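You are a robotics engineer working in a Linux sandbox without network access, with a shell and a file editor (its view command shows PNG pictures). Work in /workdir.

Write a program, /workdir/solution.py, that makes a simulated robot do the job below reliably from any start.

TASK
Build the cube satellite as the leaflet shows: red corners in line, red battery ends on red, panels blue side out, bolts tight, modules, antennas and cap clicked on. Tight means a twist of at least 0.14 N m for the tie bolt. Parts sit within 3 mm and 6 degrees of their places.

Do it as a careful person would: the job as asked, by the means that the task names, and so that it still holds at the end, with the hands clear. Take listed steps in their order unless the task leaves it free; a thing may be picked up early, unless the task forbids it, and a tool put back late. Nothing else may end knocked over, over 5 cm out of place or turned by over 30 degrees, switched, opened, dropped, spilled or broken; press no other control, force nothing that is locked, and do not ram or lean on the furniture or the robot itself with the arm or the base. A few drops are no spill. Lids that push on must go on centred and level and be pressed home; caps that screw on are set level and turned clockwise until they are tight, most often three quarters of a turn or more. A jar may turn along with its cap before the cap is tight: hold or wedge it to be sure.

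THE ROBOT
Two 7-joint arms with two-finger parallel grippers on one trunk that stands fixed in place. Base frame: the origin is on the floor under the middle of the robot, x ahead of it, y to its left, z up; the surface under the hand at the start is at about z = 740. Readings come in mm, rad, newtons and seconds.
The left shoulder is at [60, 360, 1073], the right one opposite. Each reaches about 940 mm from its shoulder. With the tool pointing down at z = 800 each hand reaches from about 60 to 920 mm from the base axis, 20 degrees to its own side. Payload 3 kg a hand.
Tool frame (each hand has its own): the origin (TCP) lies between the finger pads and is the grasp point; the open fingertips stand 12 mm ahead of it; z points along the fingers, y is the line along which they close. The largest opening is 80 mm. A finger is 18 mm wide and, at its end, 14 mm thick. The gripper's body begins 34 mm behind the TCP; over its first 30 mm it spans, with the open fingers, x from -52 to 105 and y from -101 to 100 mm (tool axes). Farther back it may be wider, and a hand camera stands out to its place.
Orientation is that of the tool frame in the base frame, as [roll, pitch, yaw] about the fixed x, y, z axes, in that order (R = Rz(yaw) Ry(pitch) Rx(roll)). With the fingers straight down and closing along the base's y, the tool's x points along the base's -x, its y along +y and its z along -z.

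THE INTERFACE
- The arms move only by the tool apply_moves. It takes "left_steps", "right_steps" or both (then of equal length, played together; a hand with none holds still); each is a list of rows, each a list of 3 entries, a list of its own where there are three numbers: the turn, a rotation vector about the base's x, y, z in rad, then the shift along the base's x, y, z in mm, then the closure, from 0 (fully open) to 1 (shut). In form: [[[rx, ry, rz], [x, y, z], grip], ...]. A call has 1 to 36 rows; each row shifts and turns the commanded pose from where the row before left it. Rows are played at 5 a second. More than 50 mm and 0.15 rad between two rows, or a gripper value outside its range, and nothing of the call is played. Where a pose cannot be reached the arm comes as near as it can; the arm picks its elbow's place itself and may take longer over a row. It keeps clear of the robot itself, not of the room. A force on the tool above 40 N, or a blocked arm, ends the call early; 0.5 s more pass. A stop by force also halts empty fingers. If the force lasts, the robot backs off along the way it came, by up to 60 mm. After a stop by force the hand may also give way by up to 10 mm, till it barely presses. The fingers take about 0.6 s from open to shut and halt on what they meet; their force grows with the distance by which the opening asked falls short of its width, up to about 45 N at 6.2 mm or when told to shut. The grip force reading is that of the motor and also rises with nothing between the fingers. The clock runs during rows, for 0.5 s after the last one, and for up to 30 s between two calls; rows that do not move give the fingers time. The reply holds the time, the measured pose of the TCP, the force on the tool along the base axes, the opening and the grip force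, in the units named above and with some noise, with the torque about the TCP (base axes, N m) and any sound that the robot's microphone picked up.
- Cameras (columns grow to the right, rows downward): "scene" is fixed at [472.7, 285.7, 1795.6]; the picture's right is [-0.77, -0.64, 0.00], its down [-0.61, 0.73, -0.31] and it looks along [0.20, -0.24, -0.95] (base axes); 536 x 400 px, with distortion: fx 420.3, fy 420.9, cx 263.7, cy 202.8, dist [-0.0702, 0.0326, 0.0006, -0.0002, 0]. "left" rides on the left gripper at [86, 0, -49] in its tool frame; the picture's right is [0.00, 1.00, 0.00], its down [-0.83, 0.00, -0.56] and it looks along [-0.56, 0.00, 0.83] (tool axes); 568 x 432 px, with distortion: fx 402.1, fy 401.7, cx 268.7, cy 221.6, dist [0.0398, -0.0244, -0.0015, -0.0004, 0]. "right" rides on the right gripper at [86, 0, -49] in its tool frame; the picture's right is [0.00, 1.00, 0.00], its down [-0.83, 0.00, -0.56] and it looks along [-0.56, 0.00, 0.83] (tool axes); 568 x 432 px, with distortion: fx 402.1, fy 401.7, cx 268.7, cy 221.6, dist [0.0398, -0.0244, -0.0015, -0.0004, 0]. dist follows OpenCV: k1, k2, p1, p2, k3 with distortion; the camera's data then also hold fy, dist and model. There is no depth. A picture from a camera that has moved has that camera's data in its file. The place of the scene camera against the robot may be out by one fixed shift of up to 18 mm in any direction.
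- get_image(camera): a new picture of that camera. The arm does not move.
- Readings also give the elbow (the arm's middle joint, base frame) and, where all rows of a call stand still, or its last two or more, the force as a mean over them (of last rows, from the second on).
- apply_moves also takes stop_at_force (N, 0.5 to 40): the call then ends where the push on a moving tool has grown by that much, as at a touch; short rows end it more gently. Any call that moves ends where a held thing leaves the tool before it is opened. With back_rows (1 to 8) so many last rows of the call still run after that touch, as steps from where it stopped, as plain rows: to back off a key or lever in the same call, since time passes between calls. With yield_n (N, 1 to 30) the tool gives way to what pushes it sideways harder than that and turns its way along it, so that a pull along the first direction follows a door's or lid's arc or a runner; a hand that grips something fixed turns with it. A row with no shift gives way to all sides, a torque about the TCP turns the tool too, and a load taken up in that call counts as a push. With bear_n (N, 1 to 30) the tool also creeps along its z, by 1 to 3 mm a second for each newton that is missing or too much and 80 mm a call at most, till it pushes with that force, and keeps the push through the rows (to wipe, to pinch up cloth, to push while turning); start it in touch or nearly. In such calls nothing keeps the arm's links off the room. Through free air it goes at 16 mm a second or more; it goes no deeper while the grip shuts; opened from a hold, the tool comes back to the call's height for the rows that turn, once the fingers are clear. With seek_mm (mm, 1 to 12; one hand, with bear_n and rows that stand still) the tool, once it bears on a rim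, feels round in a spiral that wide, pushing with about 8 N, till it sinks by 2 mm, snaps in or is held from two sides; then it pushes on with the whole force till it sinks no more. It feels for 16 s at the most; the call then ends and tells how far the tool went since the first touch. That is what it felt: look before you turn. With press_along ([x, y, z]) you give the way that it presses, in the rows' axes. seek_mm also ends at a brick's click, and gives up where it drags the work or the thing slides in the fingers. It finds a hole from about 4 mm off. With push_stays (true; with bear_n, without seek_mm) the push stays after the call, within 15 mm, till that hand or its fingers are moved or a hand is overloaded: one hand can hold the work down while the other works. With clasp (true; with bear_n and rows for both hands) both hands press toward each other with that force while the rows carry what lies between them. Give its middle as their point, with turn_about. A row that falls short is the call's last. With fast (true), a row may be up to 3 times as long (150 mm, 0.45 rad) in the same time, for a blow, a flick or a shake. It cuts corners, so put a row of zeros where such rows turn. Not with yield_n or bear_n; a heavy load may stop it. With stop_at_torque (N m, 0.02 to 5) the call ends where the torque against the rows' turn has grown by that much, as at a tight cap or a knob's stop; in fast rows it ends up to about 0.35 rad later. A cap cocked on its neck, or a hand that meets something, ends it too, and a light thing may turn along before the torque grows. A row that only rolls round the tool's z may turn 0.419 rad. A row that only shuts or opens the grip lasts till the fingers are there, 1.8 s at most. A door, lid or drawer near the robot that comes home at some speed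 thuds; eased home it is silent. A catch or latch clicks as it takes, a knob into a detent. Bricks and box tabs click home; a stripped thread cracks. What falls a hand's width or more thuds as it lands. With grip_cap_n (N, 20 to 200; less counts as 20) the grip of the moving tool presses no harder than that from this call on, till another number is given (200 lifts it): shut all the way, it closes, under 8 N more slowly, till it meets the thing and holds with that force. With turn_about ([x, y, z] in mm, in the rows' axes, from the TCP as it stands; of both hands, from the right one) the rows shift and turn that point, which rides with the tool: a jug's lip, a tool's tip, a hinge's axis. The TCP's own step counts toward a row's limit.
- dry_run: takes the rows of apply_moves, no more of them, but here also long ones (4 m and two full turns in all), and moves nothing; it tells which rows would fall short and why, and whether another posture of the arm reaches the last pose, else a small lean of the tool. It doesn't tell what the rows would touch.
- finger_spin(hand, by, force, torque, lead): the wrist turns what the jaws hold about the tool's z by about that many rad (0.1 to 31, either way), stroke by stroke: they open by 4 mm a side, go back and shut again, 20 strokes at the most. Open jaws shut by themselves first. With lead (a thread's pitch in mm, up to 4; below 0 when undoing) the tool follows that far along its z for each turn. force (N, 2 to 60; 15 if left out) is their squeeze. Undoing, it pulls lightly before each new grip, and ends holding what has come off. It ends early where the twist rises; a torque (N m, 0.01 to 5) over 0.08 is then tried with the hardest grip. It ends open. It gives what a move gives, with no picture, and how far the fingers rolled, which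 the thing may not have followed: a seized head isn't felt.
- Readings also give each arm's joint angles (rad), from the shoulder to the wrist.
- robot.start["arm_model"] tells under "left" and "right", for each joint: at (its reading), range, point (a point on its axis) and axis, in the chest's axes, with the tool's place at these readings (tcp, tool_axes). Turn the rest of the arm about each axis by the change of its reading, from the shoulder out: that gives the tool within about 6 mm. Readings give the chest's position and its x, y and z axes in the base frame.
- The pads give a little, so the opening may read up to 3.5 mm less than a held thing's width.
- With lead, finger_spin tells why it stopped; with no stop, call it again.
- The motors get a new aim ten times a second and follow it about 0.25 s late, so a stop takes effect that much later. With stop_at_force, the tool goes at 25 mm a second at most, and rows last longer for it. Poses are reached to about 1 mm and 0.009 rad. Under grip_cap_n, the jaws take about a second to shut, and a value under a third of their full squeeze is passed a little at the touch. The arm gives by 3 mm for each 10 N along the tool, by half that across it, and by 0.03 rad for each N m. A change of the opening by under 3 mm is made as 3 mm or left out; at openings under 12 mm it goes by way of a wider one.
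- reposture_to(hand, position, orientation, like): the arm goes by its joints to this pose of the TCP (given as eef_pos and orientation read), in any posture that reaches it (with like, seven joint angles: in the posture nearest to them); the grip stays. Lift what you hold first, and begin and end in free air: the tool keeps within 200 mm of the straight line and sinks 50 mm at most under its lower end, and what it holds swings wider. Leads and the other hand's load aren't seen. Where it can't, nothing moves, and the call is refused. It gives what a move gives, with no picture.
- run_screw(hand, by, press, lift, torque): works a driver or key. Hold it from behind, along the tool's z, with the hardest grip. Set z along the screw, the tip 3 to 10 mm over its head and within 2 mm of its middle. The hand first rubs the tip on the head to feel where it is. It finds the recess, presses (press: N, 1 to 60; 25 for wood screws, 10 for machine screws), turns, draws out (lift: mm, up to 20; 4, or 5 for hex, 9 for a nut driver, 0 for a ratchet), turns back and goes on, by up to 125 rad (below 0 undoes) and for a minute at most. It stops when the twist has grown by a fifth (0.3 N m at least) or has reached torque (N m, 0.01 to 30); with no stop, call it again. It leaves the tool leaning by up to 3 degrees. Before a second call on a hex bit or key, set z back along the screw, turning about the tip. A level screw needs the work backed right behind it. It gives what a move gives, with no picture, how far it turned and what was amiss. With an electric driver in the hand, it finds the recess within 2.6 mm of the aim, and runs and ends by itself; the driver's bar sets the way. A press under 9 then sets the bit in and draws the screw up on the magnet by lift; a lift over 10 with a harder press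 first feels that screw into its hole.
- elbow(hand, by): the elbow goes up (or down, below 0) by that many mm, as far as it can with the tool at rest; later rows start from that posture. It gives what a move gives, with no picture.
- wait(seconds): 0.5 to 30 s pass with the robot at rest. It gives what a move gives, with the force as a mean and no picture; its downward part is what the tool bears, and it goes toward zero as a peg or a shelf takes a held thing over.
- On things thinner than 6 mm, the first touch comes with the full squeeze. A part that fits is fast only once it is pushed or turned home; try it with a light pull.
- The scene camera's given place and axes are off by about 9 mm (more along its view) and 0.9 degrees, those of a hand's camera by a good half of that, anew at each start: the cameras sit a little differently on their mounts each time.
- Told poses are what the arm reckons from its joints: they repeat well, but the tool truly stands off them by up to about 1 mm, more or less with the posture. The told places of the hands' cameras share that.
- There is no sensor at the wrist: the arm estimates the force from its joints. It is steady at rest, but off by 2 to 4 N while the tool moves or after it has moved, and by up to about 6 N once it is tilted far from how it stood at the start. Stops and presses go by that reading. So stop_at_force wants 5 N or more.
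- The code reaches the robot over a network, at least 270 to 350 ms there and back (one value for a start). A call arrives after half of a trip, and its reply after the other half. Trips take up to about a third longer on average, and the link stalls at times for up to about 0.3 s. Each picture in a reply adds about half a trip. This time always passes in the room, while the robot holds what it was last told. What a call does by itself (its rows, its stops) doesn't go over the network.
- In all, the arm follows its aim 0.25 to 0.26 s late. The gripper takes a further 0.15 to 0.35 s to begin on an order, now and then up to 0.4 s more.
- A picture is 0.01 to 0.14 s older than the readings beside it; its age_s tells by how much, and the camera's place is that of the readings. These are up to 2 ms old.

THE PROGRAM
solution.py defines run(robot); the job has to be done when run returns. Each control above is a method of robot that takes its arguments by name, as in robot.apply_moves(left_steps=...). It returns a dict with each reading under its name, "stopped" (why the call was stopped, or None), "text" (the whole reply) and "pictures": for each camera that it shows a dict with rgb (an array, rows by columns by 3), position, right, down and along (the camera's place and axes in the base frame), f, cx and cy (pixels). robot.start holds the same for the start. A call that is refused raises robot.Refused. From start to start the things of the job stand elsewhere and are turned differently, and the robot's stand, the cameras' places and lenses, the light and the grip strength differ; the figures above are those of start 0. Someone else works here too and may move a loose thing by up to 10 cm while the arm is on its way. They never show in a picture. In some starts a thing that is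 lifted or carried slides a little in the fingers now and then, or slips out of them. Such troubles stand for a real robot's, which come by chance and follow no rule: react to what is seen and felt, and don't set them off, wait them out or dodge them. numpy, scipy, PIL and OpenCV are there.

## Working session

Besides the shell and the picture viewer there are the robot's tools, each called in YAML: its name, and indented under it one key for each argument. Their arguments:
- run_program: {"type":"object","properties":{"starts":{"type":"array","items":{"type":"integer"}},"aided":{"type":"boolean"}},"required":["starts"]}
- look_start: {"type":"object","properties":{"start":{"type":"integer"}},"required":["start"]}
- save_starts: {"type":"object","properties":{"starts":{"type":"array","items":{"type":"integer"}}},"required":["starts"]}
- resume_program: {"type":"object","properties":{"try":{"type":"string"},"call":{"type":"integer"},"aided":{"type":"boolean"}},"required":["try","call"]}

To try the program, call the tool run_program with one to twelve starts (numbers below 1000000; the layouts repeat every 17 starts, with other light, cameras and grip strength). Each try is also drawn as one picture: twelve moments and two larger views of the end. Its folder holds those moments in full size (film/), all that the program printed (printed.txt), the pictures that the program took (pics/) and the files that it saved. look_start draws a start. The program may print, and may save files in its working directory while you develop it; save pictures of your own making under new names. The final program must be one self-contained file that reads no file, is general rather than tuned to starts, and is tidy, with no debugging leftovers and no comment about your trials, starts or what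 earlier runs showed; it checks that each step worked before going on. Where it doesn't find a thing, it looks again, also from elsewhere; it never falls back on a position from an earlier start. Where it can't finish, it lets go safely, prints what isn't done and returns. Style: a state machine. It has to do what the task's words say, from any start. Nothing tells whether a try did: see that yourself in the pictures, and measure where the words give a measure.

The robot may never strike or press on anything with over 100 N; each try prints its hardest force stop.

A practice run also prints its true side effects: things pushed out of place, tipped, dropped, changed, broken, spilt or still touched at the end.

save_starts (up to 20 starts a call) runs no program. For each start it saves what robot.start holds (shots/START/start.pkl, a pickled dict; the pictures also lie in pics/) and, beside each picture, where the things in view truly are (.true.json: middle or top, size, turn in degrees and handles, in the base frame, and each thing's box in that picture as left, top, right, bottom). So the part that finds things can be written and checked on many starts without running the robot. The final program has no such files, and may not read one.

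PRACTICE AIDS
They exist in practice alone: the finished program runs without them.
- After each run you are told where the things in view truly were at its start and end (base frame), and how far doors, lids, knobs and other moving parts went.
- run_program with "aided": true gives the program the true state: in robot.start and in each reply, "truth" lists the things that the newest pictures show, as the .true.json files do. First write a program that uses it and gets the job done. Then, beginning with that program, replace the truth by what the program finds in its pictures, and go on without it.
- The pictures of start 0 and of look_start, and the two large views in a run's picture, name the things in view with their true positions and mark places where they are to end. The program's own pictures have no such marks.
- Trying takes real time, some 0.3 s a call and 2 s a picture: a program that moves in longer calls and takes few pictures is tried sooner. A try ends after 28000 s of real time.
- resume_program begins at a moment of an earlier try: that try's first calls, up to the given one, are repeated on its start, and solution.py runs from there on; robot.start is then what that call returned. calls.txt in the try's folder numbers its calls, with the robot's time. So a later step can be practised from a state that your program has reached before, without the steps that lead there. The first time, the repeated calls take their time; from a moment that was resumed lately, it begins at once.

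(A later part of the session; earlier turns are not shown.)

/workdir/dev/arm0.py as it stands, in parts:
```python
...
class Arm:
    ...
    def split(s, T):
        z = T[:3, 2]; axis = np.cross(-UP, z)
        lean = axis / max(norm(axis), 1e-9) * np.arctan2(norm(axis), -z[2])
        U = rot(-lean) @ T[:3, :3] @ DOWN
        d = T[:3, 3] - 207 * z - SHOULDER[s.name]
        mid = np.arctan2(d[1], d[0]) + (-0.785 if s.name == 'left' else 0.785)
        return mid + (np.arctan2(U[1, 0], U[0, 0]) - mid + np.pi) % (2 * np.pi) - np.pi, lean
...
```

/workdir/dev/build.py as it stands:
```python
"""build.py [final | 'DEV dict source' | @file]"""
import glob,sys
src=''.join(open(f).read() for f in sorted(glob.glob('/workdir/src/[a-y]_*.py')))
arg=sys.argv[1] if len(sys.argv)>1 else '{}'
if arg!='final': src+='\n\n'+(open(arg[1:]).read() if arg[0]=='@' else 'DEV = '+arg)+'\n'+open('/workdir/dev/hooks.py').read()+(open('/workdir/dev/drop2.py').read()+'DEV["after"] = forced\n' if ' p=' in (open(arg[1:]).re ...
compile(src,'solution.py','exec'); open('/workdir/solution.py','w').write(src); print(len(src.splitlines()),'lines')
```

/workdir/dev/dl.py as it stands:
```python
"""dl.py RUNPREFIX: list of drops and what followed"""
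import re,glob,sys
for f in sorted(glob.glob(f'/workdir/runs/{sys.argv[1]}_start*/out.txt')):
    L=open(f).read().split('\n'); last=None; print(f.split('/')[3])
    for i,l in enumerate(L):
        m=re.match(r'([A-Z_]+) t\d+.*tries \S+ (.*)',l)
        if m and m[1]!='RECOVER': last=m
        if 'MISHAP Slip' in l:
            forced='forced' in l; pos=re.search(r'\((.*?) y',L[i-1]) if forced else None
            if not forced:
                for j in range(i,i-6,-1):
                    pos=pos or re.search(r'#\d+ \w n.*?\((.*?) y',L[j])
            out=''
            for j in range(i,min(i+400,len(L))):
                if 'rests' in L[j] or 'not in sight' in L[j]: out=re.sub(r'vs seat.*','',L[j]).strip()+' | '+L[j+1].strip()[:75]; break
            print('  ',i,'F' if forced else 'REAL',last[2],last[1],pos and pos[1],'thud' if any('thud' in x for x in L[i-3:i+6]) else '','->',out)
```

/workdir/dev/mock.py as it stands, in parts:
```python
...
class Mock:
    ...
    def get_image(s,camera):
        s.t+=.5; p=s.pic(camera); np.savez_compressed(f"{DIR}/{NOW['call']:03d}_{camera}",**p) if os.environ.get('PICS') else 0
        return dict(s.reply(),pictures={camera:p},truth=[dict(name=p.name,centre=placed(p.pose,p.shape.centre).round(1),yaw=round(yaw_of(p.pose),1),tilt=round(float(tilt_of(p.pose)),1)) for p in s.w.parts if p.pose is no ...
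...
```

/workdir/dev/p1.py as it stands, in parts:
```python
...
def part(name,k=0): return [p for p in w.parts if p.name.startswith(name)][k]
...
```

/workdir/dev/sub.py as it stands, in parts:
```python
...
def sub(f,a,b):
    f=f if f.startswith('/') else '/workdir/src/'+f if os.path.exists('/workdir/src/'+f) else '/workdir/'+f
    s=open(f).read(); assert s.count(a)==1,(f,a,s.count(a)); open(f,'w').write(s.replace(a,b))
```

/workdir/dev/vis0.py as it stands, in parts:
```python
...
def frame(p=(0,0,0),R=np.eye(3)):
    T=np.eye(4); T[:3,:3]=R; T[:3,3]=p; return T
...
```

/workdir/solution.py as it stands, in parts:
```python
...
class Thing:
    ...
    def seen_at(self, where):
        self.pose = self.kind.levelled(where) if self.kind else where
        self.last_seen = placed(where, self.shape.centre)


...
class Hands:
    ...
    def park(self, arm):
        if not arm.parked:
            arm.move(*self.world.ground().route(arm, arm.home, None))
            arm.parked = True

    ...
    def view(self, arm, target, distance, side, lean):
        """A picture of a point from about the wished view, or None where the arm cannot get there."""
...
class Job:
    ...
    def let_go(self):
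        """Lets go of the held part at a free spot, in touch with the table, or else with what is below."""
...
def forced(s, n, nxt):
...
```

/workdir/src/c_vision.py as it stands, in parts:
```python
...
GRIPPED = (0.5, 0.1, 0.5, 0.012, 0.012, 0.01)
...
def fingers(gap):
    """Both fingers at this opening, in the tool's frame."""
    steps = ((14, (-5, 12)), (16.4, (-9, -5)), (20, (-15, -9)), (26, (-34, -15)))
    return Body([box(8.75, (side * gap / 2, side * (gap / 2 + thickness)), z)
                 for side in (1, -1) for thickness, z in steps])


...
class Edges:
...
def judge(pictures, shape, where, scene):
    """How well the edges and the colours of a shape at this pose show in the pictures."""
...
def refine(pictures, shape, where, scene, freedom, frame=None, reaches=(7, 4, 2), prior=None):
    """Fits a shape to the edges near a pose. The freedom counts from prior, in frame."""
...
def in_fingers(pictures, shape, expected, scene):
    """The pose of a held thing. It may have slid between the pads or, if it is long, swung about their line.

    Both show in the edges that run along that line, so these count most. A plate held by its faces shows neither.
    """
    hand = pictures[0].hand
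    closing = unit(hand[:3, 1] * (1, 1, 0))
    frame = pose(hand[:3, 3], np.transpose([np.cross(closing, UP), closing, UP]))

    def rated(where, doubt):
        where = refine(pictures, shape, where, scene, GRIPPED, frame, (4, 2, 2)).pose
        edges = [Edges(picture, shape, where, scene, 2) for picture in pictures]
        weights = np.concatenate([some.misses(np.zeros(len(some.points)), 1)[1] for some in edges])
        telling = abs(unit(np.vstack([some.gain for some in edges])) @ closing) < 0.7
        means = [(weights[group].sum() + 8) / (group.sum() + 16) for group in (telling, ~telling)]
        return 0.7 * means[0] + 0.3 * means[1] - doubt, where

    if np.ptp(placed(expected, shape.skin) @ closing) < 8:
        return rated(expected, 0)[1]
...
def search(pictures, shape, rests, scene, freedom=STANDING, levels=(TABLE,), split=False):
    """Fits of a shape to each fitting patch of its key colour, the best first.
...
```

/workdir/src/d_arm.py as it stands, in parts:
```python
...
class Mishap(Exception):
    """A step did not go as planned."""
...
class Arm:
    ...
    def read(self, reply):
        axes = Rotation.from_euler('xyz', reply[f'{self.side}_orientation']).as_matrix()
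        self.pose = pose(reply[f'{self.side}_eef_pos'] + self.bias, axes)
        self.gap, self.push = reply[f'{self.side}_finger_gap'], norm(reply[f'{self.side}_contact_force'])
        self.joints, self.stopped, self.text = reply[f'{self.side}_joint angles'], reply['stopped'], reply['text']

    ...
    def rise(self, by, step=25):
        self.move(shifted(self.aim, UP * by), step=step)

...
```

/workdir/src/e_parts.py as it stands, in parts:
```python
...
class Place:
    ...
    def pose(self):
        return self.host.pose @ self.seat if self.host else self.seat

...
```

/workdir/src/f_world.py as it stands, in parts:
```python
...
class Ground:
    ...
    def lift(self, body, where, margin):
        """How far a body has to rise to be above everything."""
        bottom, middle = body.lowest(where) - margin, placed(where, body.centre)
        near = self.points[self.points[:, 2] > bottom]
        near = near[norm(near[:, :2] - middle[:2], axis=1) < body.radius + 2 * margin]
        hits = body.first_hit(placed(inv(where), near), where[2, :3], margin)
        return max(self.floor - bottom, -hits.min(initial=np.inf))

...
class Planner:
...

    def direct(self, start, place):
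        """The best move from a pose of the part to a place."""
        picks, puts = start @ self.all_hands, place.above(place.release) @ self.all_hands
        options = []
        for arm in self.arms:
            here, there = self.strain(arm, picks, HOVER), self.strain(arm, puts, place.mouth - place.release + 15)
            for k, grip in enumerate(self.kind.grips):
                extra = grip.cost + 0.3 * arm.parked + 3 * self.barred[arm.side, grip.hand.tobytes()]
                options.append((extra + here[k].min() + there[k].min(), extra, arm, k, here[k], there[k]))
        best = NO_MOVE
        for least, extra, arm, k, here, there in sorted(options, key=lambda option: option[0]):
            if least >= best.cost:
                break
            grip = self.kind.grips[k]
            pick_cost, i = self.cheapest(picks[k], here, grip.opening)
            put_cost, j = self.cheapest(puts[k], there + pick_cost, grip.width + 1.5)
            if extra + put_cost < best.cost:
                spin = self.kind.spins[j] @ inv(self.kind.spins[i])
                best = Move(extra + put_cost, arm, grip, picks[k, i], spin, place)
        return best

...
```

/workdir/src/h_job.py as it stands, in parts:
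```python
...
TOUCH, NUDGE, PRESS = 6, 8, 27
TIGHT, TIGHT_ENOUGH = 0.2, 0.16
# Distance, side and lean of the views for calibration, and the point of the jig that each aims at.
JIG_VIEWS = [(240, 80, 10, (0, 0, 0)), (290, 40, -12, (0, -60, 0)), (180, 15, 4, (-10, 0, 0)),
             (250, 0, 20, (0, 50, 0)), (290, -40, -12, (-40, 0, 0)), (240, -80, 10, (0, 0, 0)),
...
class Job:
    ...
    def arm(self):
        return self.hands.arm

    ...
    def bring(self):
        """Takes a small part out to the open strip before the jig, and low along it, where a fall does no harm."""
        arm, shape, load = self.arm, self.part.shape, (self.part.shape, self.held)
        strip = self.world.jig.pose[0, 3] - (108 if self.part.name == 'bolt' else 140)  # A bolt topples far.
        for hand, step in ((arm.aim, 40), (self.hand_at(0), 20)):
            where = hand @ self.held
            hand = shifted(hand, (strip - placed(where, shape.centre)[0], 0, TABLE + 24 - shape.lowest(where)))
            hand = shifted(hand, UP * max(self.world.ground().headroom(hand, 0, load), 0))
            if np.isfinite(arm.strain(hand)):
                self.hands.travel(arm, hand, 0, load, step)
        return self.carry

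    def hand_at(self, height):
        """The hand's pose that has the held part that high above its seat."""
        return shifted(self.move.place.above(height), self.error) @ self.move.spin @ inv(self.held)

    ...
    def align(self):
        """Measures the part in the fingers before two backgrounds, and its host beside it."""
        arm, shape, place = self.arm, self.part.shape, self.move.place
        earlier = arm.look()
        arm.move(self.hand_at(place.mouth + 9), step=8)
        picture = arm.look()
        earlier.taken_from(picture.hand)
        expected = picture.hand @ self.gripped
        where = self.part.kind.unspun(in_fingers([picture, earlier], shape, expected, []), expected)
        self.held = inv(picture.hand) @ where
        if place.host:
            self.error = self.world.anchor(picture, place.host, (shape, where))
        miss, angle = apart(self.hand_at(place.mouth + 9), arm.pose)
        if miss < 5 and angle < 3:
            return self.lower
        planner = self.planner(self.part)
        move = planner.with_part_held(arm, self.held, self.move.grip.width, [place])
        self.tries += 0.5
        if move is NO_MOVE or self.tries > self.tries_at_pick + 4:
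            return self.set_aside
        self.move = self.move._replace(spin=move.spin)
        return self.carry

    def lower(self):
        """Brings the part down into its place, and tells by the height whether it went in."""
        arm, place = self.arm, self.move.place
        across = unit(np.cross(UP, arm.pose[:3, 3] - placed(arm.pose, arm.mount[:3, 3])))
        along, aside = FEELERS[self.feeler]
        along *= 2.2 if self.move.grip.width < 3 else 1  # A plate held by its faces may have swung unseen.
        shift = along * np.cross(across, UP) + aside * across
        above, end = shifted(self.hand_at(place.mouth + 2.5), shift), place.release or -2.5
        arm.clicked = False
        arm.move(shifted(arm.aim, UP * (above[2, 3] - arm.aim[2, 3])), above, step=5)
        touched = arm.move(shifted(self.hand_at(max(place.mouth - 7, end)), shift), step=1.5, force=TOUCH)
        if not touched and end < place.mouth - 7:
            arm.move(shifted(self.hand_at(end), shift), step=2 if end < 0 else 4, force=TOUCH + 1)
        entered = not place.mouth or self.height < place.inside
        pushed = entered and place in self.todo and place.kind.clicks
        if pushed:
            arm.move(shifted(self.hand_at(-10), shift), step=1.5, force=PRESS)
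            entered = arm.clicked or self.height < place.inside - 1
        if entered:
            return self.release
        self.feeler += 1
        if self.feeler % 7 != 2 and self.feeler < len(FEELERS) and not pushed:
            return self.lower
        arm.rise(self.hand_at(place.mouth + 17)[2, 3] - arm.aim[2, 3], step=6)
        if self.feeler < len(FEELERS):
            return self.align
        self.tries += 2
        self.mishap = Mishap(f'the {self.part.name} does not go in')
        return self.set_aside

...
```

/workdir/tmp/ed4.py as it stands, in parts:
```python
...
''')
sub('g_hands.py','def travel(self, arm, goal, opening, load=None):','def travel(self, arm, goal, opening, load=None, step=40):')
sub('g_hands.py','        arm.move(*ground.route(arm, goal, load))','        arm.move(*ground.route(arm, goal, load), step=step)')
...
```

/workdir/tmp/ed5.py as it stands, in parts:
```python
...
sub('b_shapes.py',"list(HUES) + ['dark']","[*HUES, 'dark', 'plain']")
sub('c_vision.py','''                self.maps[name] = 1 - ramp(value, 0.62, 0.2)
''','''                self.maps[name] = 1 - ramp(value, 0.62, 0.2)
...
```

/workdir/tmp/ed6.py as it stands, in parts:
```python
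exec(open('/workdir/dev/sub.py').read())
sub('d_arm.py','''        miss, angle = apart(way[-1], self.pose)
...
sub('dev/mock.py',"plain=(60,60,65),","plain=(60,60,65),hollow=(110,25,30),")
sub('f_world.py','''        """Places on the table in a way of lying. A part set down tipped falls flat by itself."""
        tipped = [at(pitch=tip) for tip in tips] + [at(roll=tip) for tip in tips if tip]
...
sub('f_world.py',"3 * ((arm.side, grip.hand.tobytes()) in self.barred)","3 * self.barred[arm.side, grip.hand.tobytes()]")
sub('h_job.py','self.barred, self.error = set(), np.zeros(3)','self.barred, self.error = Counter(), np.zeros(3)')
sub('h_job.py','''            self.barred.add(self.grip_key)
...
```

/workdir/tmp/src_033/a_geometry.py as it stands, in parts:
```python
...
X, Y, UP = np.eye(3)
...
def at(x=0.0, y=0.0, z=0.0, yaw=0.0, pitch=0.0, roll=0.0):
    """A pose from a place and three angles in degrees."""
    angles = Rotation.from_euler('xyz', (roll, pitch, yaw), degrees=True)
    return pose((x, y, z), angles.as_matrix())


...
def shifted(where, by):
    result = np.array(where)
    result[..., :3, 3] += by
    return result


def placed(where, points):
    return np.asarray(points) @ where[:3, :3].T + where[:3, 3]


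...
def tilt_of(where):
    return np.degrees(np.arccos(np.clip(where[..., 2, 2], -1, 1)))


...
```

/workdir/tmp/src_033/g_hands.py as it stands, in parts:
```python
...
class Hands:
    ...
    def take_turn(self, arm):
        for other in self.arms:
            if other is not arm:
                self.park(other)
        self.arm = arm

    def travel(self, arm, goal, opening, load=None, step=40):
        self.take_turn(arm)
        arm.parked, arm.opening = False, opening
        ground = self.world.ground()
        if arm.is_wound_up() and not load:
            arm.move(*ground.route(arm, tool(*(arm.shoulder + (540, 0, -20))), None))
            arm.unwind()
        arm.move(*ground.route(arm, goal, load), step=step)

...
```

```bash
cd /workdir; cat > tmp/q.py <<'EOF'
import glob,re,collections,numpy as np
D=collections.defaultdict(list)
for f in glob.glob('/workdir/runs/03[3567]_*/out.txt'):
    L=open(f).read().split('\n')
    for j,l in enumerate(L):
        m=re.search(r'track (.*) inhand.* e(\S+) n(\d+)',l)
        if m:
            low=next((x.split()[1] for x in L[j:j+14] if 'lowered' in x),'-'); D[m[1]].append((float(m[2]),int(m[3]),low,f.split('/')[3][1:].replace('_start','/')))
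for k,v in D.items():
    v.sort(); print(k,len(v),np.percentile([x[0] for x in v],[5,50]).round(2),' '.join('%.2f:%s:%s'%(x[0],x[2][0],x[3]) for x in v if x[0]<.36 and not x[3].endswith('/41'))[:420])
EOF
python3 tmp/q.py; n=$(grep -n 'FORCED DROP (714' runs/037_start49/out.txt | cut -d: -f1); tail -n +$n runs/037_start49/out.txt | grep -E 'look|search|track|rests|MISHAP' | awk '/search/{if($10+0==0 && substr($9,2)+0<0.6) next} {print}' | head -40 | cut -c1-120
```

```text
yellow deck 64 [0.11 0.61] 
cell 139 [0.61 0.89] 
green deck 53 [0.42 0.66] 
orange module 63 [0.59 0.76] 
blue deck 55 [0.18 0.64] 
purple module 55 [0.67 0.83] 
panel 286 [0.52 0.87] 
top plate 45 [0.71 0.79] 
bolt 185 [0.39 0.86] 0.13:i:36/48 0.15:-:36/48 0.15:-:36/48 0.17:-:36/48 0.21:-:36/48 0.21:-:36/48 0.26:-:36/48 0.28:-:36/48 0.31:-:36/48
cap 50 [0.64 0.84] 
antenna 96 [0.42 0.55] 0.10:B:37/49 0.33:i:36/51
  !! MISHAP Slip forced
      #463 look r (681.7 35.0 918.2 y32 l4)
      #465 look r (716.7 39.4 923.2 y98 l12)
      #467 look r (700.0 64.7 923.4 y-32 l12)
    [369] track bolt (727.8 57.0 839.6 y-0.2 t0.6) e0.24 c0.50 n127 d[ 0.4  0.1 -0. ] 0.6s
    [370] search bolt (829.7 60.5 742.6 y130.8 t86.0) e1.00 c0.50 n19 4.3s
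    [371] track bolt (829.7 60.5 742.6 y130.8 t86.0) e1.00 c0.50 n19 d[-0.  0.  0.] 0.4s
    [373] track bolt (908.9 86.6 743.0 y18.2 t86.1) e0.57 c0.50 n53 d[1.2 0.1 0.4] 0.4s
    [375] track bolt (540.7 69.7 740.4 y178.3 t87.8) e0.50 c0.50 n80 d[-1.6  1.  -2.1] 0.3s
    [377] search bolt (863.2 22.7 783.8 y48.9 t110.8) e0.81 c0.50 n43 7.6s
    [378] track bolt (863.2 22.7 783.8 y48.8 t110.9) e0.81 c0.75 n43 d[-0.   0.1 -0. ] 0.3s
    [380] search bolt (800.6 -203.0 742.7 y175.2 t86.0) e0.70 c0.60 n43 15.2s
    [380] search bolt (829.7 60.5 742.6 y130.8 t86.0) e1.00 c0.50 n19 15.2s
    [381] track bolt (800.0 -205.5 742.7 y173.8 t87.4) e0.68 c0.55 n41 d[-0.6 -2.4  0. ] 0.4s
    [383] track bolt (829.7 60.5 742.6 y130.8 t86.0) e1.00 c0.50 n19 d[-0.  0.  0.] 0.5s
    [385] track bolt (909.9 86.9 743.0 y16.9 t86.1) e0.55 c0.50 n53 d[0.7 0.2 0.3] 0.4s
    [387] search bolt (885.1 53.0 766.9 y36.5 t105.9) e0.71 c0.50 n63 8.5s
    [388] track bolt (885.3 53.5 766.8 y34.7 t104.9) e0.65 c0.50 n66 d[ 0.2  0.5 -0.2] 0.3s
    [390] track bolt (672.9 123.5 833.8 y115.4 t22.6) e0.38 c0.99 n172 d[0.  0.3 0.1] 0.3s
    [392] track bolt (713.3 81.1 785.6 y49.3 t28.0) e0.42 c0.94 n272 d[-1.  -9.8  9.9] 0.4s
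      #469 look r (602.9 -149.5 967.5 y21 l10)
    [394] search bolt (746.1 -133.9 741.1 y148.3 t7.4) e1.00 c0.50 n42 1.1s
      #471 look r (599.0 -370.8 967.2 y-1 l10)
    [395] search bolt (807.4 -197.3 742.6 y-59.2 t85.7) e0.74 c0.51 n73 0.8s
      #473 look r (689.8 -256.2 913.5 y9 l12)
      #475 look r (703.1 -269.4 913.1 y74 l12)
      #477 look r (697.3 -239.4 914.0 y-56 l12)
    [396] search bolt (809.4 -151.0 742.8 y1.1 t86.1) e0.62 c0.69 n375 9.6s
    [396] search bolt (729.1 -138.3 739.4 y25.3 t0.1) e0.73 c0.47 n91 9.6s
    [397] track bolt (705.0 -356.0 741.8 y171.4 t85.4) e0.38 c0.66 n290 d[ 0.1  0.1 -0.9] 0.4s
    [399] track bolt (550.1 -344.0 742.1 y-172.8 t85.7) e0.26 c0.85 n96 d[-0.6  0.8 -0.6] 0.4s
    [401] track bolt (737.9 -238.1 728.9 y-80.5 t13.1) e0.39 c0.33 n236 d[ 11.7   3.1 -10.3] 0.5s
    [403] search bolt (443.9 -235.4 793.2 y74.2 t119.1) e0.77 c1.00 n26 24.7s
    [404] track bolt (443.7 -236.7 792.7 y73.5 t119.0) e0.75 c1.00 n28 d[-0.2 -1.3 -0.4] 0.3s
    [406] track bolt (756.4 -189.8 827.0 y76.2 t140.0) e0.53 c0.93 n312 d[ 1.7 -1.7 -2.6] 0.4s
    [408] track bolt (812.6 -144.4 738.6 y1.7 t67.5) e0.62 c0.73 n364 d[ 1.5 -5.2 -1.8] 0.4s
    [410] search bolt (853.9 -142.7 742.8 y6.6 t86.0) e0.65 c0.81 n230 31.8s
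    [411] track bolt (798.5 -242.9 754.9 y169.7 t95.3) e0.52 c0.83 n316 d[-5.5  8.9 12.1] 0.4s
    [413] track bolt (800.2 -236.1 743.7 y168.5 t91.8) e0.49 c0.91 n190 d[-2.3 13.2  0.8] 0.4s
    [415] track bolt (705.0 -356.0 741.8 y171.4 t85.4) e0.38 c0.66 n290 d[ 0.1  0.1 -0.9] 0.4s
```

```bash
cd /workdir; grep -h 'lowered in h -[3-9]\|lowered in h -1[0-9]' runs/03[3567]*/out.txt | sort | uniq -c; grep -l 'lowered in h -[4-9]\|lowered in h -1[0-9]' runs/03[3567]*/out.txt; python3 dev/dl.py 037 | grep -i -E 'bolt|antenna' | cut -c1-260 | head -30
```

```text
      1   lowered in h -10.4
      1   lowered in h -3.2
      1   lowered in h -3.6
      1   lowered in h -5.1
      1   lowered in h -7.8
runs/037_start49/out.txt
runs/037_start53/out.txt
   906 F bolt BRING 661.6 32.7 763.0  -> rests (682.2 47.7 742.7 y-153.9 t86.1) | truth [659.0, 97.0, 747.0] 42.0 85 mine [657.6  97.9 746.5]
   1118 F antenna BRING 636.6 -187.9 768.2  -> rests (636.2 -206.1 746.6 y-23.9 t90.0) | snap 511
   1024 F bolt CARRY 714.0 57.1 863.6 thud -> rests (920.2 -56.6 742.6 y10.5 t86.0) | truth [730.0, -138.0, 800.0] -90.0 1 mine [ 930.4 -111.5  746.5]
   1122 REAL bolt BRING 661.1 -103.0 874.4 thud -> rests (989.6 221.7 742.7 y-26.9 t86.0) | truth [813.0, 143.0, 817.0] 91.0 0 mine [964.3 171.9 746.6]
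   1325 F antenna BRING 625.0 16.7 783.4  -> rests (612.2 24.2 746.7 y-149.9 t90.0) | snap 619
   882 F bolt BRING 661.6 -93.7 763.8  -> rests (673.9 -98.3 742.7 y-79.4 t86.0) | truth [620.0, -109.0, 749.0] -80.0 89 mine [ 619.  -108.6  746.6]
   1195 REAL antenna PRESS 735.0 98.9 954.5  -> rests (733.0 100.1 852.0 y30.0 t0.0) | LOCATE t1264 cpu189 rt2397 tries 1.5 antenna
   1136 F bolt BRING 661.6 -68.3 763.6  -> rests (664.4 -101.8 749.5 y179.5 t94.0) | truth [663.0, -35.0, 754.0] 13.0 94 mine [664.9 -45.9 745.6]
   1286 F bolt BRING 663.7 -27.0 764.3 thud -> rests (692.2 35.6 742.6 y-8.9 t85.9) | truth [730.0, -138.0, 800.0] -90.0 1 mine [683.6 -19.6 746.6]
   1429 F bolt BRING 662.1 -139.1 763.6  -> rests (660.7 -144.5 742.7 y-13.8 t85.9) | truth [648.0, -198.0, 747.0] -32.0 85 mine [ 647.4 -198.7  746.6]
   2496 F antenna BRING 631.1 -158.1 767.1  -> rests (644.7 -153.5 746.7 y142.0 t89.9) | snap 1043
   1257 REAL antenna PRESS 736.5 100.3 955.6  -> rests (733.4 100.1 852.0 y29.9 t0.0) | LOCATE t1344 cpu124 rt2441 tries 1.5 antenna
   874 F bolt BRING 669.8 66.8 764.7  -> rests (671.0 58.5 742.6 y-143.1 t85.9) | truth [638.0, 104.0, 747.0] -159.0 85 mine [637.5 103.2 746.5]
   814 F bolt CARRY 812.3 142.1 869.0 thud -> rests (873.3 281.7 742.5 y-12.2 t85.9) | truth [862.0, 226.0, 746.0] -19.0 86 mine [861.5 227.1 746.6]
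   1254 F antenna BRING 628.4 89.0 774.0  -> rests (628.3 83.8 740.0 y-146.6 t0.0) | snap 573
```

```bash
cd /workdir; grep -n -B4 -A9 'lowered in h -10.4' runs/037_start*/out.txt | cut -d- -f3- | cut -c1-200 | head -16;  grep -n -B3 -A3 'lowered in h -5.1' runs/037_start*/out.txt | cut -c1-200; grep -n -B14 -A3 'REAL\|left the tool' runs/037_start53/out.txt | grep -v look | tail -17 | cut -c1-190; echo; sed -n '1120,1520p' runs/037_start54/out.txt | grep -E 'MISHAP|FORCED|plan|rests|truth|^DRAG|dragged|^SET_AS|^LET|lowered' | head -30 | cut -c1-190
```

```text
      #892 r n4 (731.8 99.0 912.7 y-150 l12) gap 3.5 gf 44 F [-1, 2, 1] stops so far: 4, the hardest at 52 N
      #893 r n8 f6 (731.9 99.2 904.1 y-150 l12) gap 3.5 gf 44 F [0, 0, 0] stops so far: 4, the hardest at 52 N
      #894 r n3 f7 (732.3 99.3 900.5 y-150 l12) gap 3.5 gf 44 F [-1, 1, 1] stops so far: 4, the hardest at 52 N
      #895 r n7 f27 (732.4 99.2 892.0 y-150 l12) gap 3.5 gf 44 F [-1, 1, 1] stops so far: 4, the hardest at 52 N

RELEASE t2502 cpu998 rt4966 tries 0 antenna
      #896 r n3 (732.4 99.2 892.0 y-150 l12) gap 14.5 gf 0 F [-1, 0, 1] stops so far: 4, the hardest at 52 N
      #897 r n4 (732.3 99.2 907.5 y-150 l12) gap 14.5 gf 0 F [-1, 1, 0] stops so far: 4, the hardest at 52 N
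      #898 r n3 (731.8 99.5 937.4 y-150 l12) gap 14.5 gf 0 F [-3, 0, 0] stops so far: 4, the hardest at 52 N
CHECK t2506 cpu998 rt4972 tries 0.5 antenna
      #899 look r (731.8 99.5 937.4 y-150 l12)
    [913] track None (770.7 99.0 762.1 y-0.1 t0.0) e0.34 c0.20 n225 d[ 0.8 -0.7  0.1] 0.2s
    [919] track antenna (731.4 102.7 852.1 y29.9 t1.9) e0.11 c0.00 n130 d[-1.3  2.8  0.1] 0.1s
      #900 r n25 (706.3 83.4 1003.5 y34 l-4) gap 79.6 gf 0 F [-1, 1, 0] q [ 0.8  0.9 -0.4  1.   0.4  1.3 -0.1] stops so far: 4, the hardest at 52 N
runs/037_start53/out.txt-1274-      #575 l n8 f6 (734.4 99.5 903.2 y0 l-0) gap 4.1 gf 26 F [1, 1, 5]
runs/037_start53/out.txt-1275-      #576 l n4 f7 (734.5 99.6 902.6 y-0 l-0) gap 4.1 gf 26 F [2, 0, 9]
runs/037_start53/out.txt-1276-      #577 l n6 f27 (734.7 99.3 895.9 y-0 l0) gap 4.1 gf 26 F [1, 2, 12] heard: snap
runs/037_start53/out.txt:1277:  lowered in h -5.1
runs/037_start53/out.txt-1278-RELEASE t1347 cpu239 rt2587 tries 1.5 antenna
runs/037_start53/out.txt-1279-      #578 l n3 (734.9 99.3 895.9 y-0 l0) gap 14.1 gf 0 F [1, 0, 0]
runs/037_start53/out.txt-1280-      #579 l n4 (734.0 99.6 905.3 y-0 l0) gap 14.1 gf 0 F [0, 1, -1]
1182-  lowered in h -1.1
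1183-RELEASE t1221 cpu182 rt2325 tries 0 antenna
1184-      #536 r n3 (733.5 99.3 901.6 y-150 l12) gap 13.7 gf 0 F [-1, 0, 0]
1185-      #537 r n4 (732.9 99.2 906.6 y-150 l12) gap 13.7 gf 0 F [0, -2, 0]
1186-      #538 r n3 (732.7 99.0 936.9 y-150 l12) gap 13.7 gf 0 F [0, -1, 0]
1187-CHECK t1226 cpu182 rt2339 tries 0.5 antenna
1189-    [466] track None (770.3 99.4 762.3 y-0.0 t0.0) e0.92 c0.71 n154 d[ 0.5 -0.5  0.3] 0.7s
1190-    [472] track antenna (733.2 100.2 852.3 y30.0 t0.1) e0.68 c0.68 n130 d[0.2 0.1 0.3] 0.3s
1191-  rests (733.0 100.1 852.0 y30.0 t0.0) vs seat [0.2 0.3 0. ] 0.0 fast False
1192-  snap 539
1193-CHOOSE t1226 cpu183 rt2343 tries 0.5 antenna
1194-PRESS t1226 cpu183 rt2344 tries 0.5 antenna
1195:      #540 r n30 (735.0 98.9 954.5 y50 l-13) gap 0.0 gf 20 F [0, 0, 1] q [ 0.8  1.  -0.4  1.   0.3  1.  -0.4] stopped in row 23 (right hand): the held thing left the tool; the commanded
1196:  !! MISHAP Slip stopped in row 23 (right hand): the held thing left the tool; the commanded pose is now the measured one
1197-RECOVER t1234 cpu184 rt2356 tries 1.5 antenna
1198-      #541 r n4 (735.0 98.7 979.1 y51 l-13) gap 0.0 gf 21 F [0, 0, -1]
1199-  snap 541

  truth [730.0, -94.0, 800.0] -90.0 1 mine [729.5 -94.3 800.2]
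  FORCED DROP (661.6 -68.3 763.6 y-177.1 t0.6)
  !! MISHAP Slip forced
  rests (664.4 -101.8 749.5 y179.5 t94.0) vs seat [-147.9 -102.1  -67.4] 94.0 fast False
  truth [663.0, -35.0, 754.0] 13.0 94 mine [664.9 -45.9 745.6]
  plan bolt (664.4 -101.8 749.5 y179.5 t94.0) right cost 3.9 w 4 pick (665.1 -27.0 755.9 y90 l15) put (601.4 108.1 759.4 y90 l7) to (600.7 34.9 742.7 y179.5 t86.0) RELAY
  !! MISHAP Mishap the bolt is not where it was
  truth [663.0, -35.0, 754.0] 13.0 94 mine [664.9 -45.9 745.6]
  rests (662.0 -93.0 755.3 y-179.8 t92.3) vs seat [  60.5 -127.8    6.5] 6.3 fast False
  truth [663.0, -35.0, 754.0] 13.0 94 mine [661.8 -37.1 753.1]
  plan bolt (662.0 -93.0 755.3 y-179.8 t92.3) right cost 2.1 w 4 pick (661.8 -36.1 761.6 y90 l15) put (601.2 90.7 755.1 y90 l9) to (601.4 34.9 742.7 y-179.8 t86.0) RELAY
  truth [663.0, -35.0, 754.0] 13.0 94 mine [662.2 -37.3 753.4]
  lowered in h 1.0
  rests (601.2 36.0 742.6 y179.9 t85.9) vs seat [ 0.   1.1 -0.1] 0.3 fast False
  truth [602.0, 93.0, 747.0] -42.0 85 mine [601.3  91.9 746.5]
  plan bolt (601.2 36.0 742.6 y179.9 t85.9) left cost 8.2 w 19.4 pick (601.3 148.1 756.6 y90 l46) put (806.7 56.2 889.8 y-0 l-40) to (812.8 56.2 757.0 y-0.1 t0.0) FINAL
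  truth [602.0, 93.0, 747.0] -42.0 85 mine [601.8  93.1 745.9]
  truth [813.0, 56.0, 918.0] -176.0 1 mine [813.7  56.4 917.7]
  lowered in h 19.9
  rests (813.2 56.1 760.8 y89.9 t0.7) vs seat [-0.2 -0.   3.8] 0.7 fast False
  truth [813.0, 57.0, 817.0] -176.0 0 mine [812.6  56.2 816.8]
  plan bolt (730.3 -183.1 744.0 y-179.7 t0.0) right cost 0.7 w 19.4 pick (730.7 -183.2 855.3 y0 l6) put (726.5 56.6 888.3 y150 l6) to (726.8 56.4 757.0 y-0.1 t0.0) FINAL
  truth [730.0, -182.0, 800.0] -90.0 1 mine [ 728.9 -183.4  799.8]
  FORCED DROP (663.7 -27.0 764.3 y-87.2 t4.1)
  !! MISHAP Slip forced
  rests (692.2 35.6 742.6 y-8.9 t85.9) vs seat [-43.2 -76.  -66.4] 85.9 fast False
  truth [730.0, -138.0, 800.0] -90.0 1 mine [683.6 -19.6 746.6]
  plan bolt (692.2 35.6 742.6 y-8.9 t85.9) right cost 1.3 w 6 pick (683.5 -18.7 755.9 y90 l15) put (602.1 110.9 755.8 y-0 l15) to (656.4 102.1 742.7 y-98.9 t86.0) RELAY
  !! MISHAP Mishap the bolt is not where it was
  truth [730.0, -138.0, 800.0] -90.0 1 mine [683.6 -19.6 746.6]
```

```bash
cd /workdir; sed -n '1290,2300p' runs/037_start54/out.txt | grep -E 'MISHAP|FORCED|plan|rests|truth|^DRAG|dragged|^SET_AS|^LET|lowered|^GIVE|thud' | sed -n '6,46p' | sed 's/vs seat.*//; s/ cost / c/; s/ to (.*) / /' | cut -c1-170
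```

```text
  rests (810.2 -274.7 742.7 y-177.2 t86.0) 
  truth [730.0, -138.0, 800.0] -90.0 1 mine [ 807.5 -218.9  746.6]
  plan bolt (730.1 -139.1 744.0 y-179.7 t0.0) right c0.4 w 19.4 pick (730.5 -139.2 855.3 y0 l6) put (726.5 56.6 888.3 y150 l6) FINAL
  truth [730.0, -138.0, 800.0] -90.0 1 mine [ 728.8 -139.2  799.8]
  FORCED DROP (662.1 -139.1 763.6 y-179.5 t0.5)
  !! MISHAP Slip forced
  rests (660.7 -144.5 742.7 y-13.8 t85.9) 
  truth [648.0, -198.0, 747.0] -32.0 85 mine [ 647.4 -198.7  746.6]
DRAG t1524 cpu292 rt3278 tries 3 bolt
  dragged to [ 786.27 -197.66  746.63]
  rests (800.6 -200.7 742.7 y-2.7 t85.9) fast False
  truth [648.0, -198.0, 747.0] -32.0 85 mine [ 797.9 -256.5  746.7]
  plan bolt (800.6 -200.7 742.7 y-2.7 t85.9) right c7.7 w 19.4 pick (795.2 -312.6 756.8 y-93 l46) put (720.7 56.4 889.8 y-0 l-40) FINAL
  !! MISHAP Mishap the bolt is not where it was
  truth [648.0, -198.0, 747.0] -32.0 85 mine [ 797.9 -256.5  746.7]
  rests (731.4 55.4 716.2 y157.8 t41.3) 
  truth [813.0, 57.0, 817.0] -176.0 0 mine [722.   91.2 758.2]
DRAG t1935 cpu736 rt4140 tries 5 bolt
  !! MISHAP Mishap no grip takes the bolt to its place
  dragged to [722.02  91.17 758.25]
  rests (648.3 -34.5 742.7 y-93.6 t85.9) fast False
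  truth [648.0, -198.0, 747.0] -32.0 85 mine [592.5 -31.  746.6]
  plan bolt (648.3 -34.5 742.7 y-93.6 t85.9) left c7.8 w 19.4 pick (536.4 -27.5 756.8 y176 l46) put (720.7 56.4 889.8 y-0 l-40) FINAL
  !! MISHAP Mishap the bolt is not where it was
  truth [648.0, -198.0, 747.0] -32.0 85 mine [592.5 -31.  746.6]
  rests (719.0 -41.2 734.8 y-25.3 t63.1) 
  truth [648.0, -198.0, 747.0] -32.0 85 mine [697.6 -86.3 760.1]
  plan bolt (719.0 -41.2 734.8 y-25.3 t63.1) right c4.7 w 19.4 pick (675.7 -131.3 786.6 y-90 l48) put (725.7 56.4 889.6 y-0 l-18) FINAL
  !! MISHAP Mishap the bolt is not where it was
  truth [648.0, -198.0, 747.0] -32.0 85 mine [697.6 -86.3 760.1]
  rests (854.5 -74.3 769.9 y3.8 t93.2) 
  truth [813.0, 57.0, 817.0] -176.0 0 mine [ 858.2 -130.1  766.7]
  plan bolt (854.5 -74.3 769.9 y3.8 t93.2) right c6.5 w 15 pick (858.7 -152.2 774.2 y60 l-15) put (586.7 95.6 756.8 y16 l-10) RELAY
  truth [813.0, 57.0, 817.0] -176.0 0 mine [ 861.5 -130.4  766.6]
  !! MISHAP Mishap the fingers missed the bolt
  rests (677.0 -1.2 739.3 y16.4 t71.6) 
  truth [648.0, -198.0, 747.0] -32.0 85 mine [692.  -52.1 757. ]
  plan bolt (677.0 -1.2 739.3 y16.4 t71.6) right c2.3 w 5 pick (686.7 -34.0 762.1 y105 l15) put (617.6 115.5 756.2 y15 l1) RELAY
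  !! MISHAP Mishap the bolt is not where it was
  truth [648.0, -198.0, 747.0] -32.0 85 mine [692.  -52.1 757. ]
  rests (804.3 -232.1 749.2 y-177.3 t87.3) 
```

```bash
cd /workdir; sed -n '2490,2640p' runs/037_start54/out.txt | grep -E 'MISHAP|FORCED|plan|rests|truth|^DRAG|dragged|^SET_AS|^LET|lowered|^GIVE|thud|inhand|^REL' | head -14 | sed 's/vs seat.*//; s/ cost / c/' | cut -c1-210; cat > tmp/e.py <<'EOF'
exec(open('/workdir/dev/sub.py').read())
sub('c_vision.py','''    def rated(where, doubt):
        where = refine(pictures, shape, where, scene, GRIPPED, frame, (4, 2, 2)).pose
''','''    def rated(where, doubt):
        """How well the edges speak for a pose, less a doubt that counts for little where they are many."""
        where = refine(pictures, shape, where, scene, GRIPPED, frame, (4, 2, 2)).pose
''')
sub('c_vision.py','''        return 0.7 * means[0] + 0.3 * means[1] - doubt, where
''','''        return 0.7 * means[0] + 0.3 * means[1] - doubt * (0.3 if is_wide else 1), where
''')
sub('c_vision.py','''        """How well the edges speak for a pose, less a doubt that counts for little where they are many."""
''','')
sub('c_vision.py','''    frame = pose(hand[:3, 3], np.transpose([np.cross(closing, UP), closing, UP]))

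''','''    frame = pose(hand[:3, 3], np.transpose([np.cross(closing, UP), closing, UP]))
    is_wide = np.ptp(placed(expected, shape.skin) @ frame[:3, :2], axis=0).min() > 70  # Many edges leave little doubt.

''')
sub('h_job.py','''        self.held = inv(picture.hand) @ where
        if place.host:
''','''        if judge([picture, earlier], shape, where, []).edges < 0.22:
            self.tries += 1
            self.mishap = Mishap(f'the {self.part.name} has shifted in the fingers')
            return self.let_go
        self.held = inv(picture.hand) @ where
        if place.host:
''')
sub('h_job.py','''            entered = arm.clicked or self.height < place.inside - 1
''','''            entered = arm.clicked or -5 < self.height < place.inside - 1
''')
sub('g_hands.py','''        self.take_turn(arm)
        arm.parked, arm.opening = False, opening
        ground = self.world.ground()
''','''        self.take_turn(arm)
        ground = self.world.ground()
        clearance = ground.lift(fingers(opening), arm.aim, 3)
        if opening < arm.opening and clearance > 0:
            arm.rise(clearance)
        arm.parked, arm.opening = False, opening
''')
sub('f_world.py','''            if extra + put_cost < best.cost:
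''','''            if extra + put_cost < best.cost and self.is_alone_in(picks[k, i], grip):
''')
sub('f_world.py','''    def direct(self, start, place):
''','''    def is_alone_in(self, hand, grip):
        """Whether the jaws would close on nothing but the part."""
        return self.ground.lift(fingers(round(grip.width, 1)), shifted(hand, 2 * UP), 0) < 0

    def direct(self, start, place):
''')
sub('h_job.py','''        arm, shape, load = self.arm, self.part.shape, (self.part.shape, self.held)
        strip = self.world.jig.pose[0, 3] - (108 if self.part.name == 'bolt' else 140)  # A bolt topples far.
        for hand, step in ((arm.aim, 40), (self.hand_at(0), 20)):
            where = hand @ self.held
''','''        arm, shape, load = self.arm, self.part.shape, (self.part.shape, self.held)
        # A bolt topples far: it leans along the strip, away from the table's edge.
        before_jig, lean = (108, BOLT_LEAN) if self.part.name == 'bolt' else (140, at())
        strip = self.world.jig.pose[0, 3] - before_jig
        for hand, step in ((arm.aim, 40), (self.hand_at(0), 20)):
            hand = pose(hand[:3, 3], lean[:3, :3] @ hand[:3, :3]) if tilt_of(hand) > 150 else hand
            where = hand @ self.held
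''')
sub('h_job.py','''TIGHT, TIGHT_ENOUGH = 0.2, 0.16
''','''TIGHT, TIGHT_ENOUGH = 0.2, 0.16
BOLT_LEAN = at(pitch=4, roll=-15)
''')
EOF
python3 tmp/e.py; awk 'length>120 {print FILENAME": "FNR": "length}' src/*.py; cat dev/nom.py | cut -c1-200 | head -20; python3 dev/nom.py 0 5 11 2>&1 | cut -c1-250 | tail -12
```

```text
  FORCED DROP (631.1 -158.1 767.1 y-132.1 t10.5)
  !! MISHAP Slip forced
  rests (644.7 -153.5 746.7 y142.0 t89.9) 
  plan antenna (644.7 -153.5 746.7 y142.0 t89.9) right c2.7 w 22 pick (686.3 -102.8 754.0 y0 l-0) put (579.5 218.0 753.9 y45 l0) to (585.9 152.8 746.7 y-173.0 t90.0) RELAY
  lowered in h -1.6
RELEASE t3138 cpu1395 rt6111 tries 1 antenna
      #1054 r n3 (579.8 218.2 751.8 y45 l0) gap 7.0 gf 0 F [-1, -3, 2] heard: thud, thud stops so far: 2, the hardest at 40 N
  !! MISHAP Mishap the antenna is not in sight
"""nom.py: nominal plans for all layouts"""
src=open('/workdir/dev/mc.py').read(); exec(src[:src.index("\nif __name__=='__main__'")])
def hs(T): return '(y%.0f l%.0f)' % (np.degrees(np.arctan2(-T[1, 0] - T[0, 1], T[1, 1] - T[0, 0])), (180 - tilt_of(T)) * -np.sign(T[2, 0] * -1 or 1))
for layout in map(int,sys.argv[1:]):
    for idx in range(19):
        if layout and idx not in (0,3,4,5,6,11,16): continue
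        w,arms,part,pl=stage(layout,idx)
        parts=[p for p in w.parts if p.kind is pl.kind and not p.place]
        mv,part=min(((Planner(w,arms,p,Counter()).plan(p.pose,[pl]),p) for p in parts),key=lambda x:x[0].cost)
        if mv.arm is None: print(layout,idx,part.name,'NONE'); continue
        print(layout,idx,part.name,mv.arm.side,'w',mv.grip.width,hs(mv.hand),hs(mv.place.above(mv.place.release)@mv.spin@inv(part.pose)@mv.hand),'FINAL' if mv.place is pl else 'RELAY','cost %.1f'%mv.c
5 4 orange module right w 30 (y-11 l-20) (y-0 l-20) FINAL cost 1.8
5 5 blue deck left w 20 (y-92 l-0) (y-90 l-0) FINAL cost 0.3
5 6 purple module left w 30 (y-28 l-0) (y0 l-0) FINAL cost 0.4
5 11 top plate left w 23.6 (y1 l-0) (y-0 l-0) FINAL cost 0.0
5 16 cap left w 29 (y135 l10) (y30 l10) FINAL cost 0.9
11 0 yellow deck left w 11.8 (y-100 l-0) (y-90 l-0) FINAL cost 0.3
11 3 green deck left w 20 (y-110 l-0) (y-90 l-0) FINAL cost 0.4
11 4 orange module left w 30 (y-23 l-0) (y-0 l-0) FINAL cost 0.0
11 5 blue deck left w 36 (y-3 l-24) (y-0 l-24) FINAL cost 3.6
11 6 purple module right w 30 (y143 l25) (y180 l25) FINAL cost 5.0
11 11 top plate left w 23.6 (y12 l-0) (y-15 l-0) FINAL cost 0.0
11 16 cap right w 29 (y-60 l20) (y-150 l20) FINAL cost 1.2
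```

```bash
cd /workdir; (python3 dev/nom.py 0 1 2 3 4 5 6 7 8 9 10 11 12 13 14 15 16 > tmp/a.txt 2>&1 &); sed 's/^for layout in/Planner.is_alone_in=lambda *a:True\nfor layout in/' dev/nom.py > tmp/nom0.py; python3 tmp/nom0.py 0 1 2 3 4 5 6 7 8 9 10 11 12 13 14 15 16 > tmp/b.txt 2>&1; sleep 3; wc -l tmp/a.txt tmp/b.txt; diff tmp/a.txt tmp/b.txt
cat > dev/lean.txt <<'EOF'
def _rehost(s):
    global BOLT_LEAN
    top = [p for p in s.world.parts if p.name == 'top plate'][0]; top.seen_at(s.world.jig.pose @ at(z=84))
    k = int(abs(s.arm.mount[0, 3]) * 1e4) % 2; BOLT_LEAN = [at(pitch=4, roll=-14), at(pitch=7, roll=-25)][k]; print('LEAN', k)
def _after(s, n, nxt):
    if n == 'recover' and isinstance(s.mishap, Slip) or n == 'carry' and nxt == s.align:
        c = s.part.last_seen; s.arm.robot.wait(seconds=3)
        if n == 'carry': s.let_go(); c = s.part.last_seen
        s.hands.park(s.arm); s.arm.robot.get_image(camera='scene'); s.hands.view(s.arm, np.array([640, c[1] + 30, 740]), 380, 0, 10)
        l = [t['centre'] for t in NOW['truth'] if 'bolt' in t['name'] and t['centre'][2] < 790 and not any(norm(np.subtract(t['centre'], o)) < 6 for o in NOW.setdefault('old', []))]
        NOW.setdefault('old', []).extend(l); print(n[0], c[:2].round(), '->', l)
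        s.part.place = s.todo.pop(0); s.part.fast = True; s.part.last_seen = None; s.tries = 0; s.held = None
        return s.choose
    return forced(s, n, nxt)
DEV = dict(only=[12, 13, 14, 15], rehost=_rehost, save=False, rows=(3, 20), p=dict(bolt=1))
EOF
python3 dev/build.py @dev/lean.txt; echo 'DEV["after"] = _after' >> solution.py; python3 -c "compile(open('/workdir/solution.py').read(),'s','exec')"
```

```text
  103 tmp/a.txt
  131 tmp/b.txt
  234 total
103a104,131
> 13 0 yellow deck left w 11.8 (y-87 l-0) (y-90 l-0) FINAL cost 0.3
> 13 3 green deck left w 20 (y-107 l-0) (y-90 l-0) FINAL cost 0.3
> 13 4 orange module left w 30 (y32 l-0) (y0 l-0) FINAL cost 0.4
> 13 5 blue deck left w 20 (y-83 l-0) (y-90 l-0) FINAL cost 0.3
> 13 6 purple module left w 30 (y-174 l10) (y0 l10) FINAL cost 0.7
> 13 11 top plate left w 23.6 (y-130 l12) (y-120 l12) FINAL cost 0.8
> 13 16 cap right w 29 (y-0 l20) (y-150 l20) FINAL cost 1.2
> 14 0 yellow deck left w 11.8 (y-85 l-0) (y-90 l-0) FINAL cost 0.3
> 14 3 green deck left w 20 (y-106 l-0) (y-90 l-0) FINAL cost 0.3
> 14 4 orange module right w 30 (y10 l-20) (y0 l-20) FINAL cost 3.3
> 14 5 blue deck left w 20 (y-99 l-0) (y-90 l-0) FINAL cost 0.3
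> 14 6 purple module left w 30 (y12 l-0) (y0 l-0) FINAL cost 0.4
> 14 11 top plate left w 23.6 (y20 l-0) (y-15 l-0) FINAL cost 0.0
> 14 16 cap left w 29 (y-0 l-0) (y-0 l-0) FINAL cost 0.0
> 15 0 yellow deck left w 11.8 (y-91 l-0) (y-90 l-0) FINAL cost 0.3
> 15 3 green deck left w 20 (y-114 l-0) (y-90 l-0) FINAL cost 0.4
> 15 4 orange module left w 30 (y-17 l-10) (y-0 l-10) FINAL cost 0.9
> 15 5 blue deck left w 20 (y-90 l-0) (y-90 l-0) FINAL cost 0.3
> 15 6 purple module left w 30 (y-4 l-0) (y0 l-0) FINAL cost 0.0
> 15 11 top plate left w 23.6 (y-166 l36) (y-150 l36) FINAL cost 5.6
> 15 16 cap right w 29 (y-60 l20) (y-150 l20) FINAL cost 1.2
> 16 0 yellow deck left w 11.8 (y-89 l-0) (y-90 l-0) FINAL cost 0.3
> 16 3 green deck left w 20 (y-90 l-0) (y-90 l-0) FINAL cost 0.3
> 16 4 orange module left w 30 (y25 l-20) (y-0 l-20) FINAL cost 3.3
> 16 5 blue deck left w 36 (y11 l-24) (y0 l-24) FINAL cost 3.5
> 16 6 purple module left w 30 (y142 l10) (y0 l10) FINAL cost 0.5
> 16 11 top plate left w 23.6 (y2 l-6) (y-30 l-6) FINAL cost 0.7
> 16 16 cap right w 29 (y-15 l20) (y-150 l20) FINAL cost 1.2
2283 lines
```

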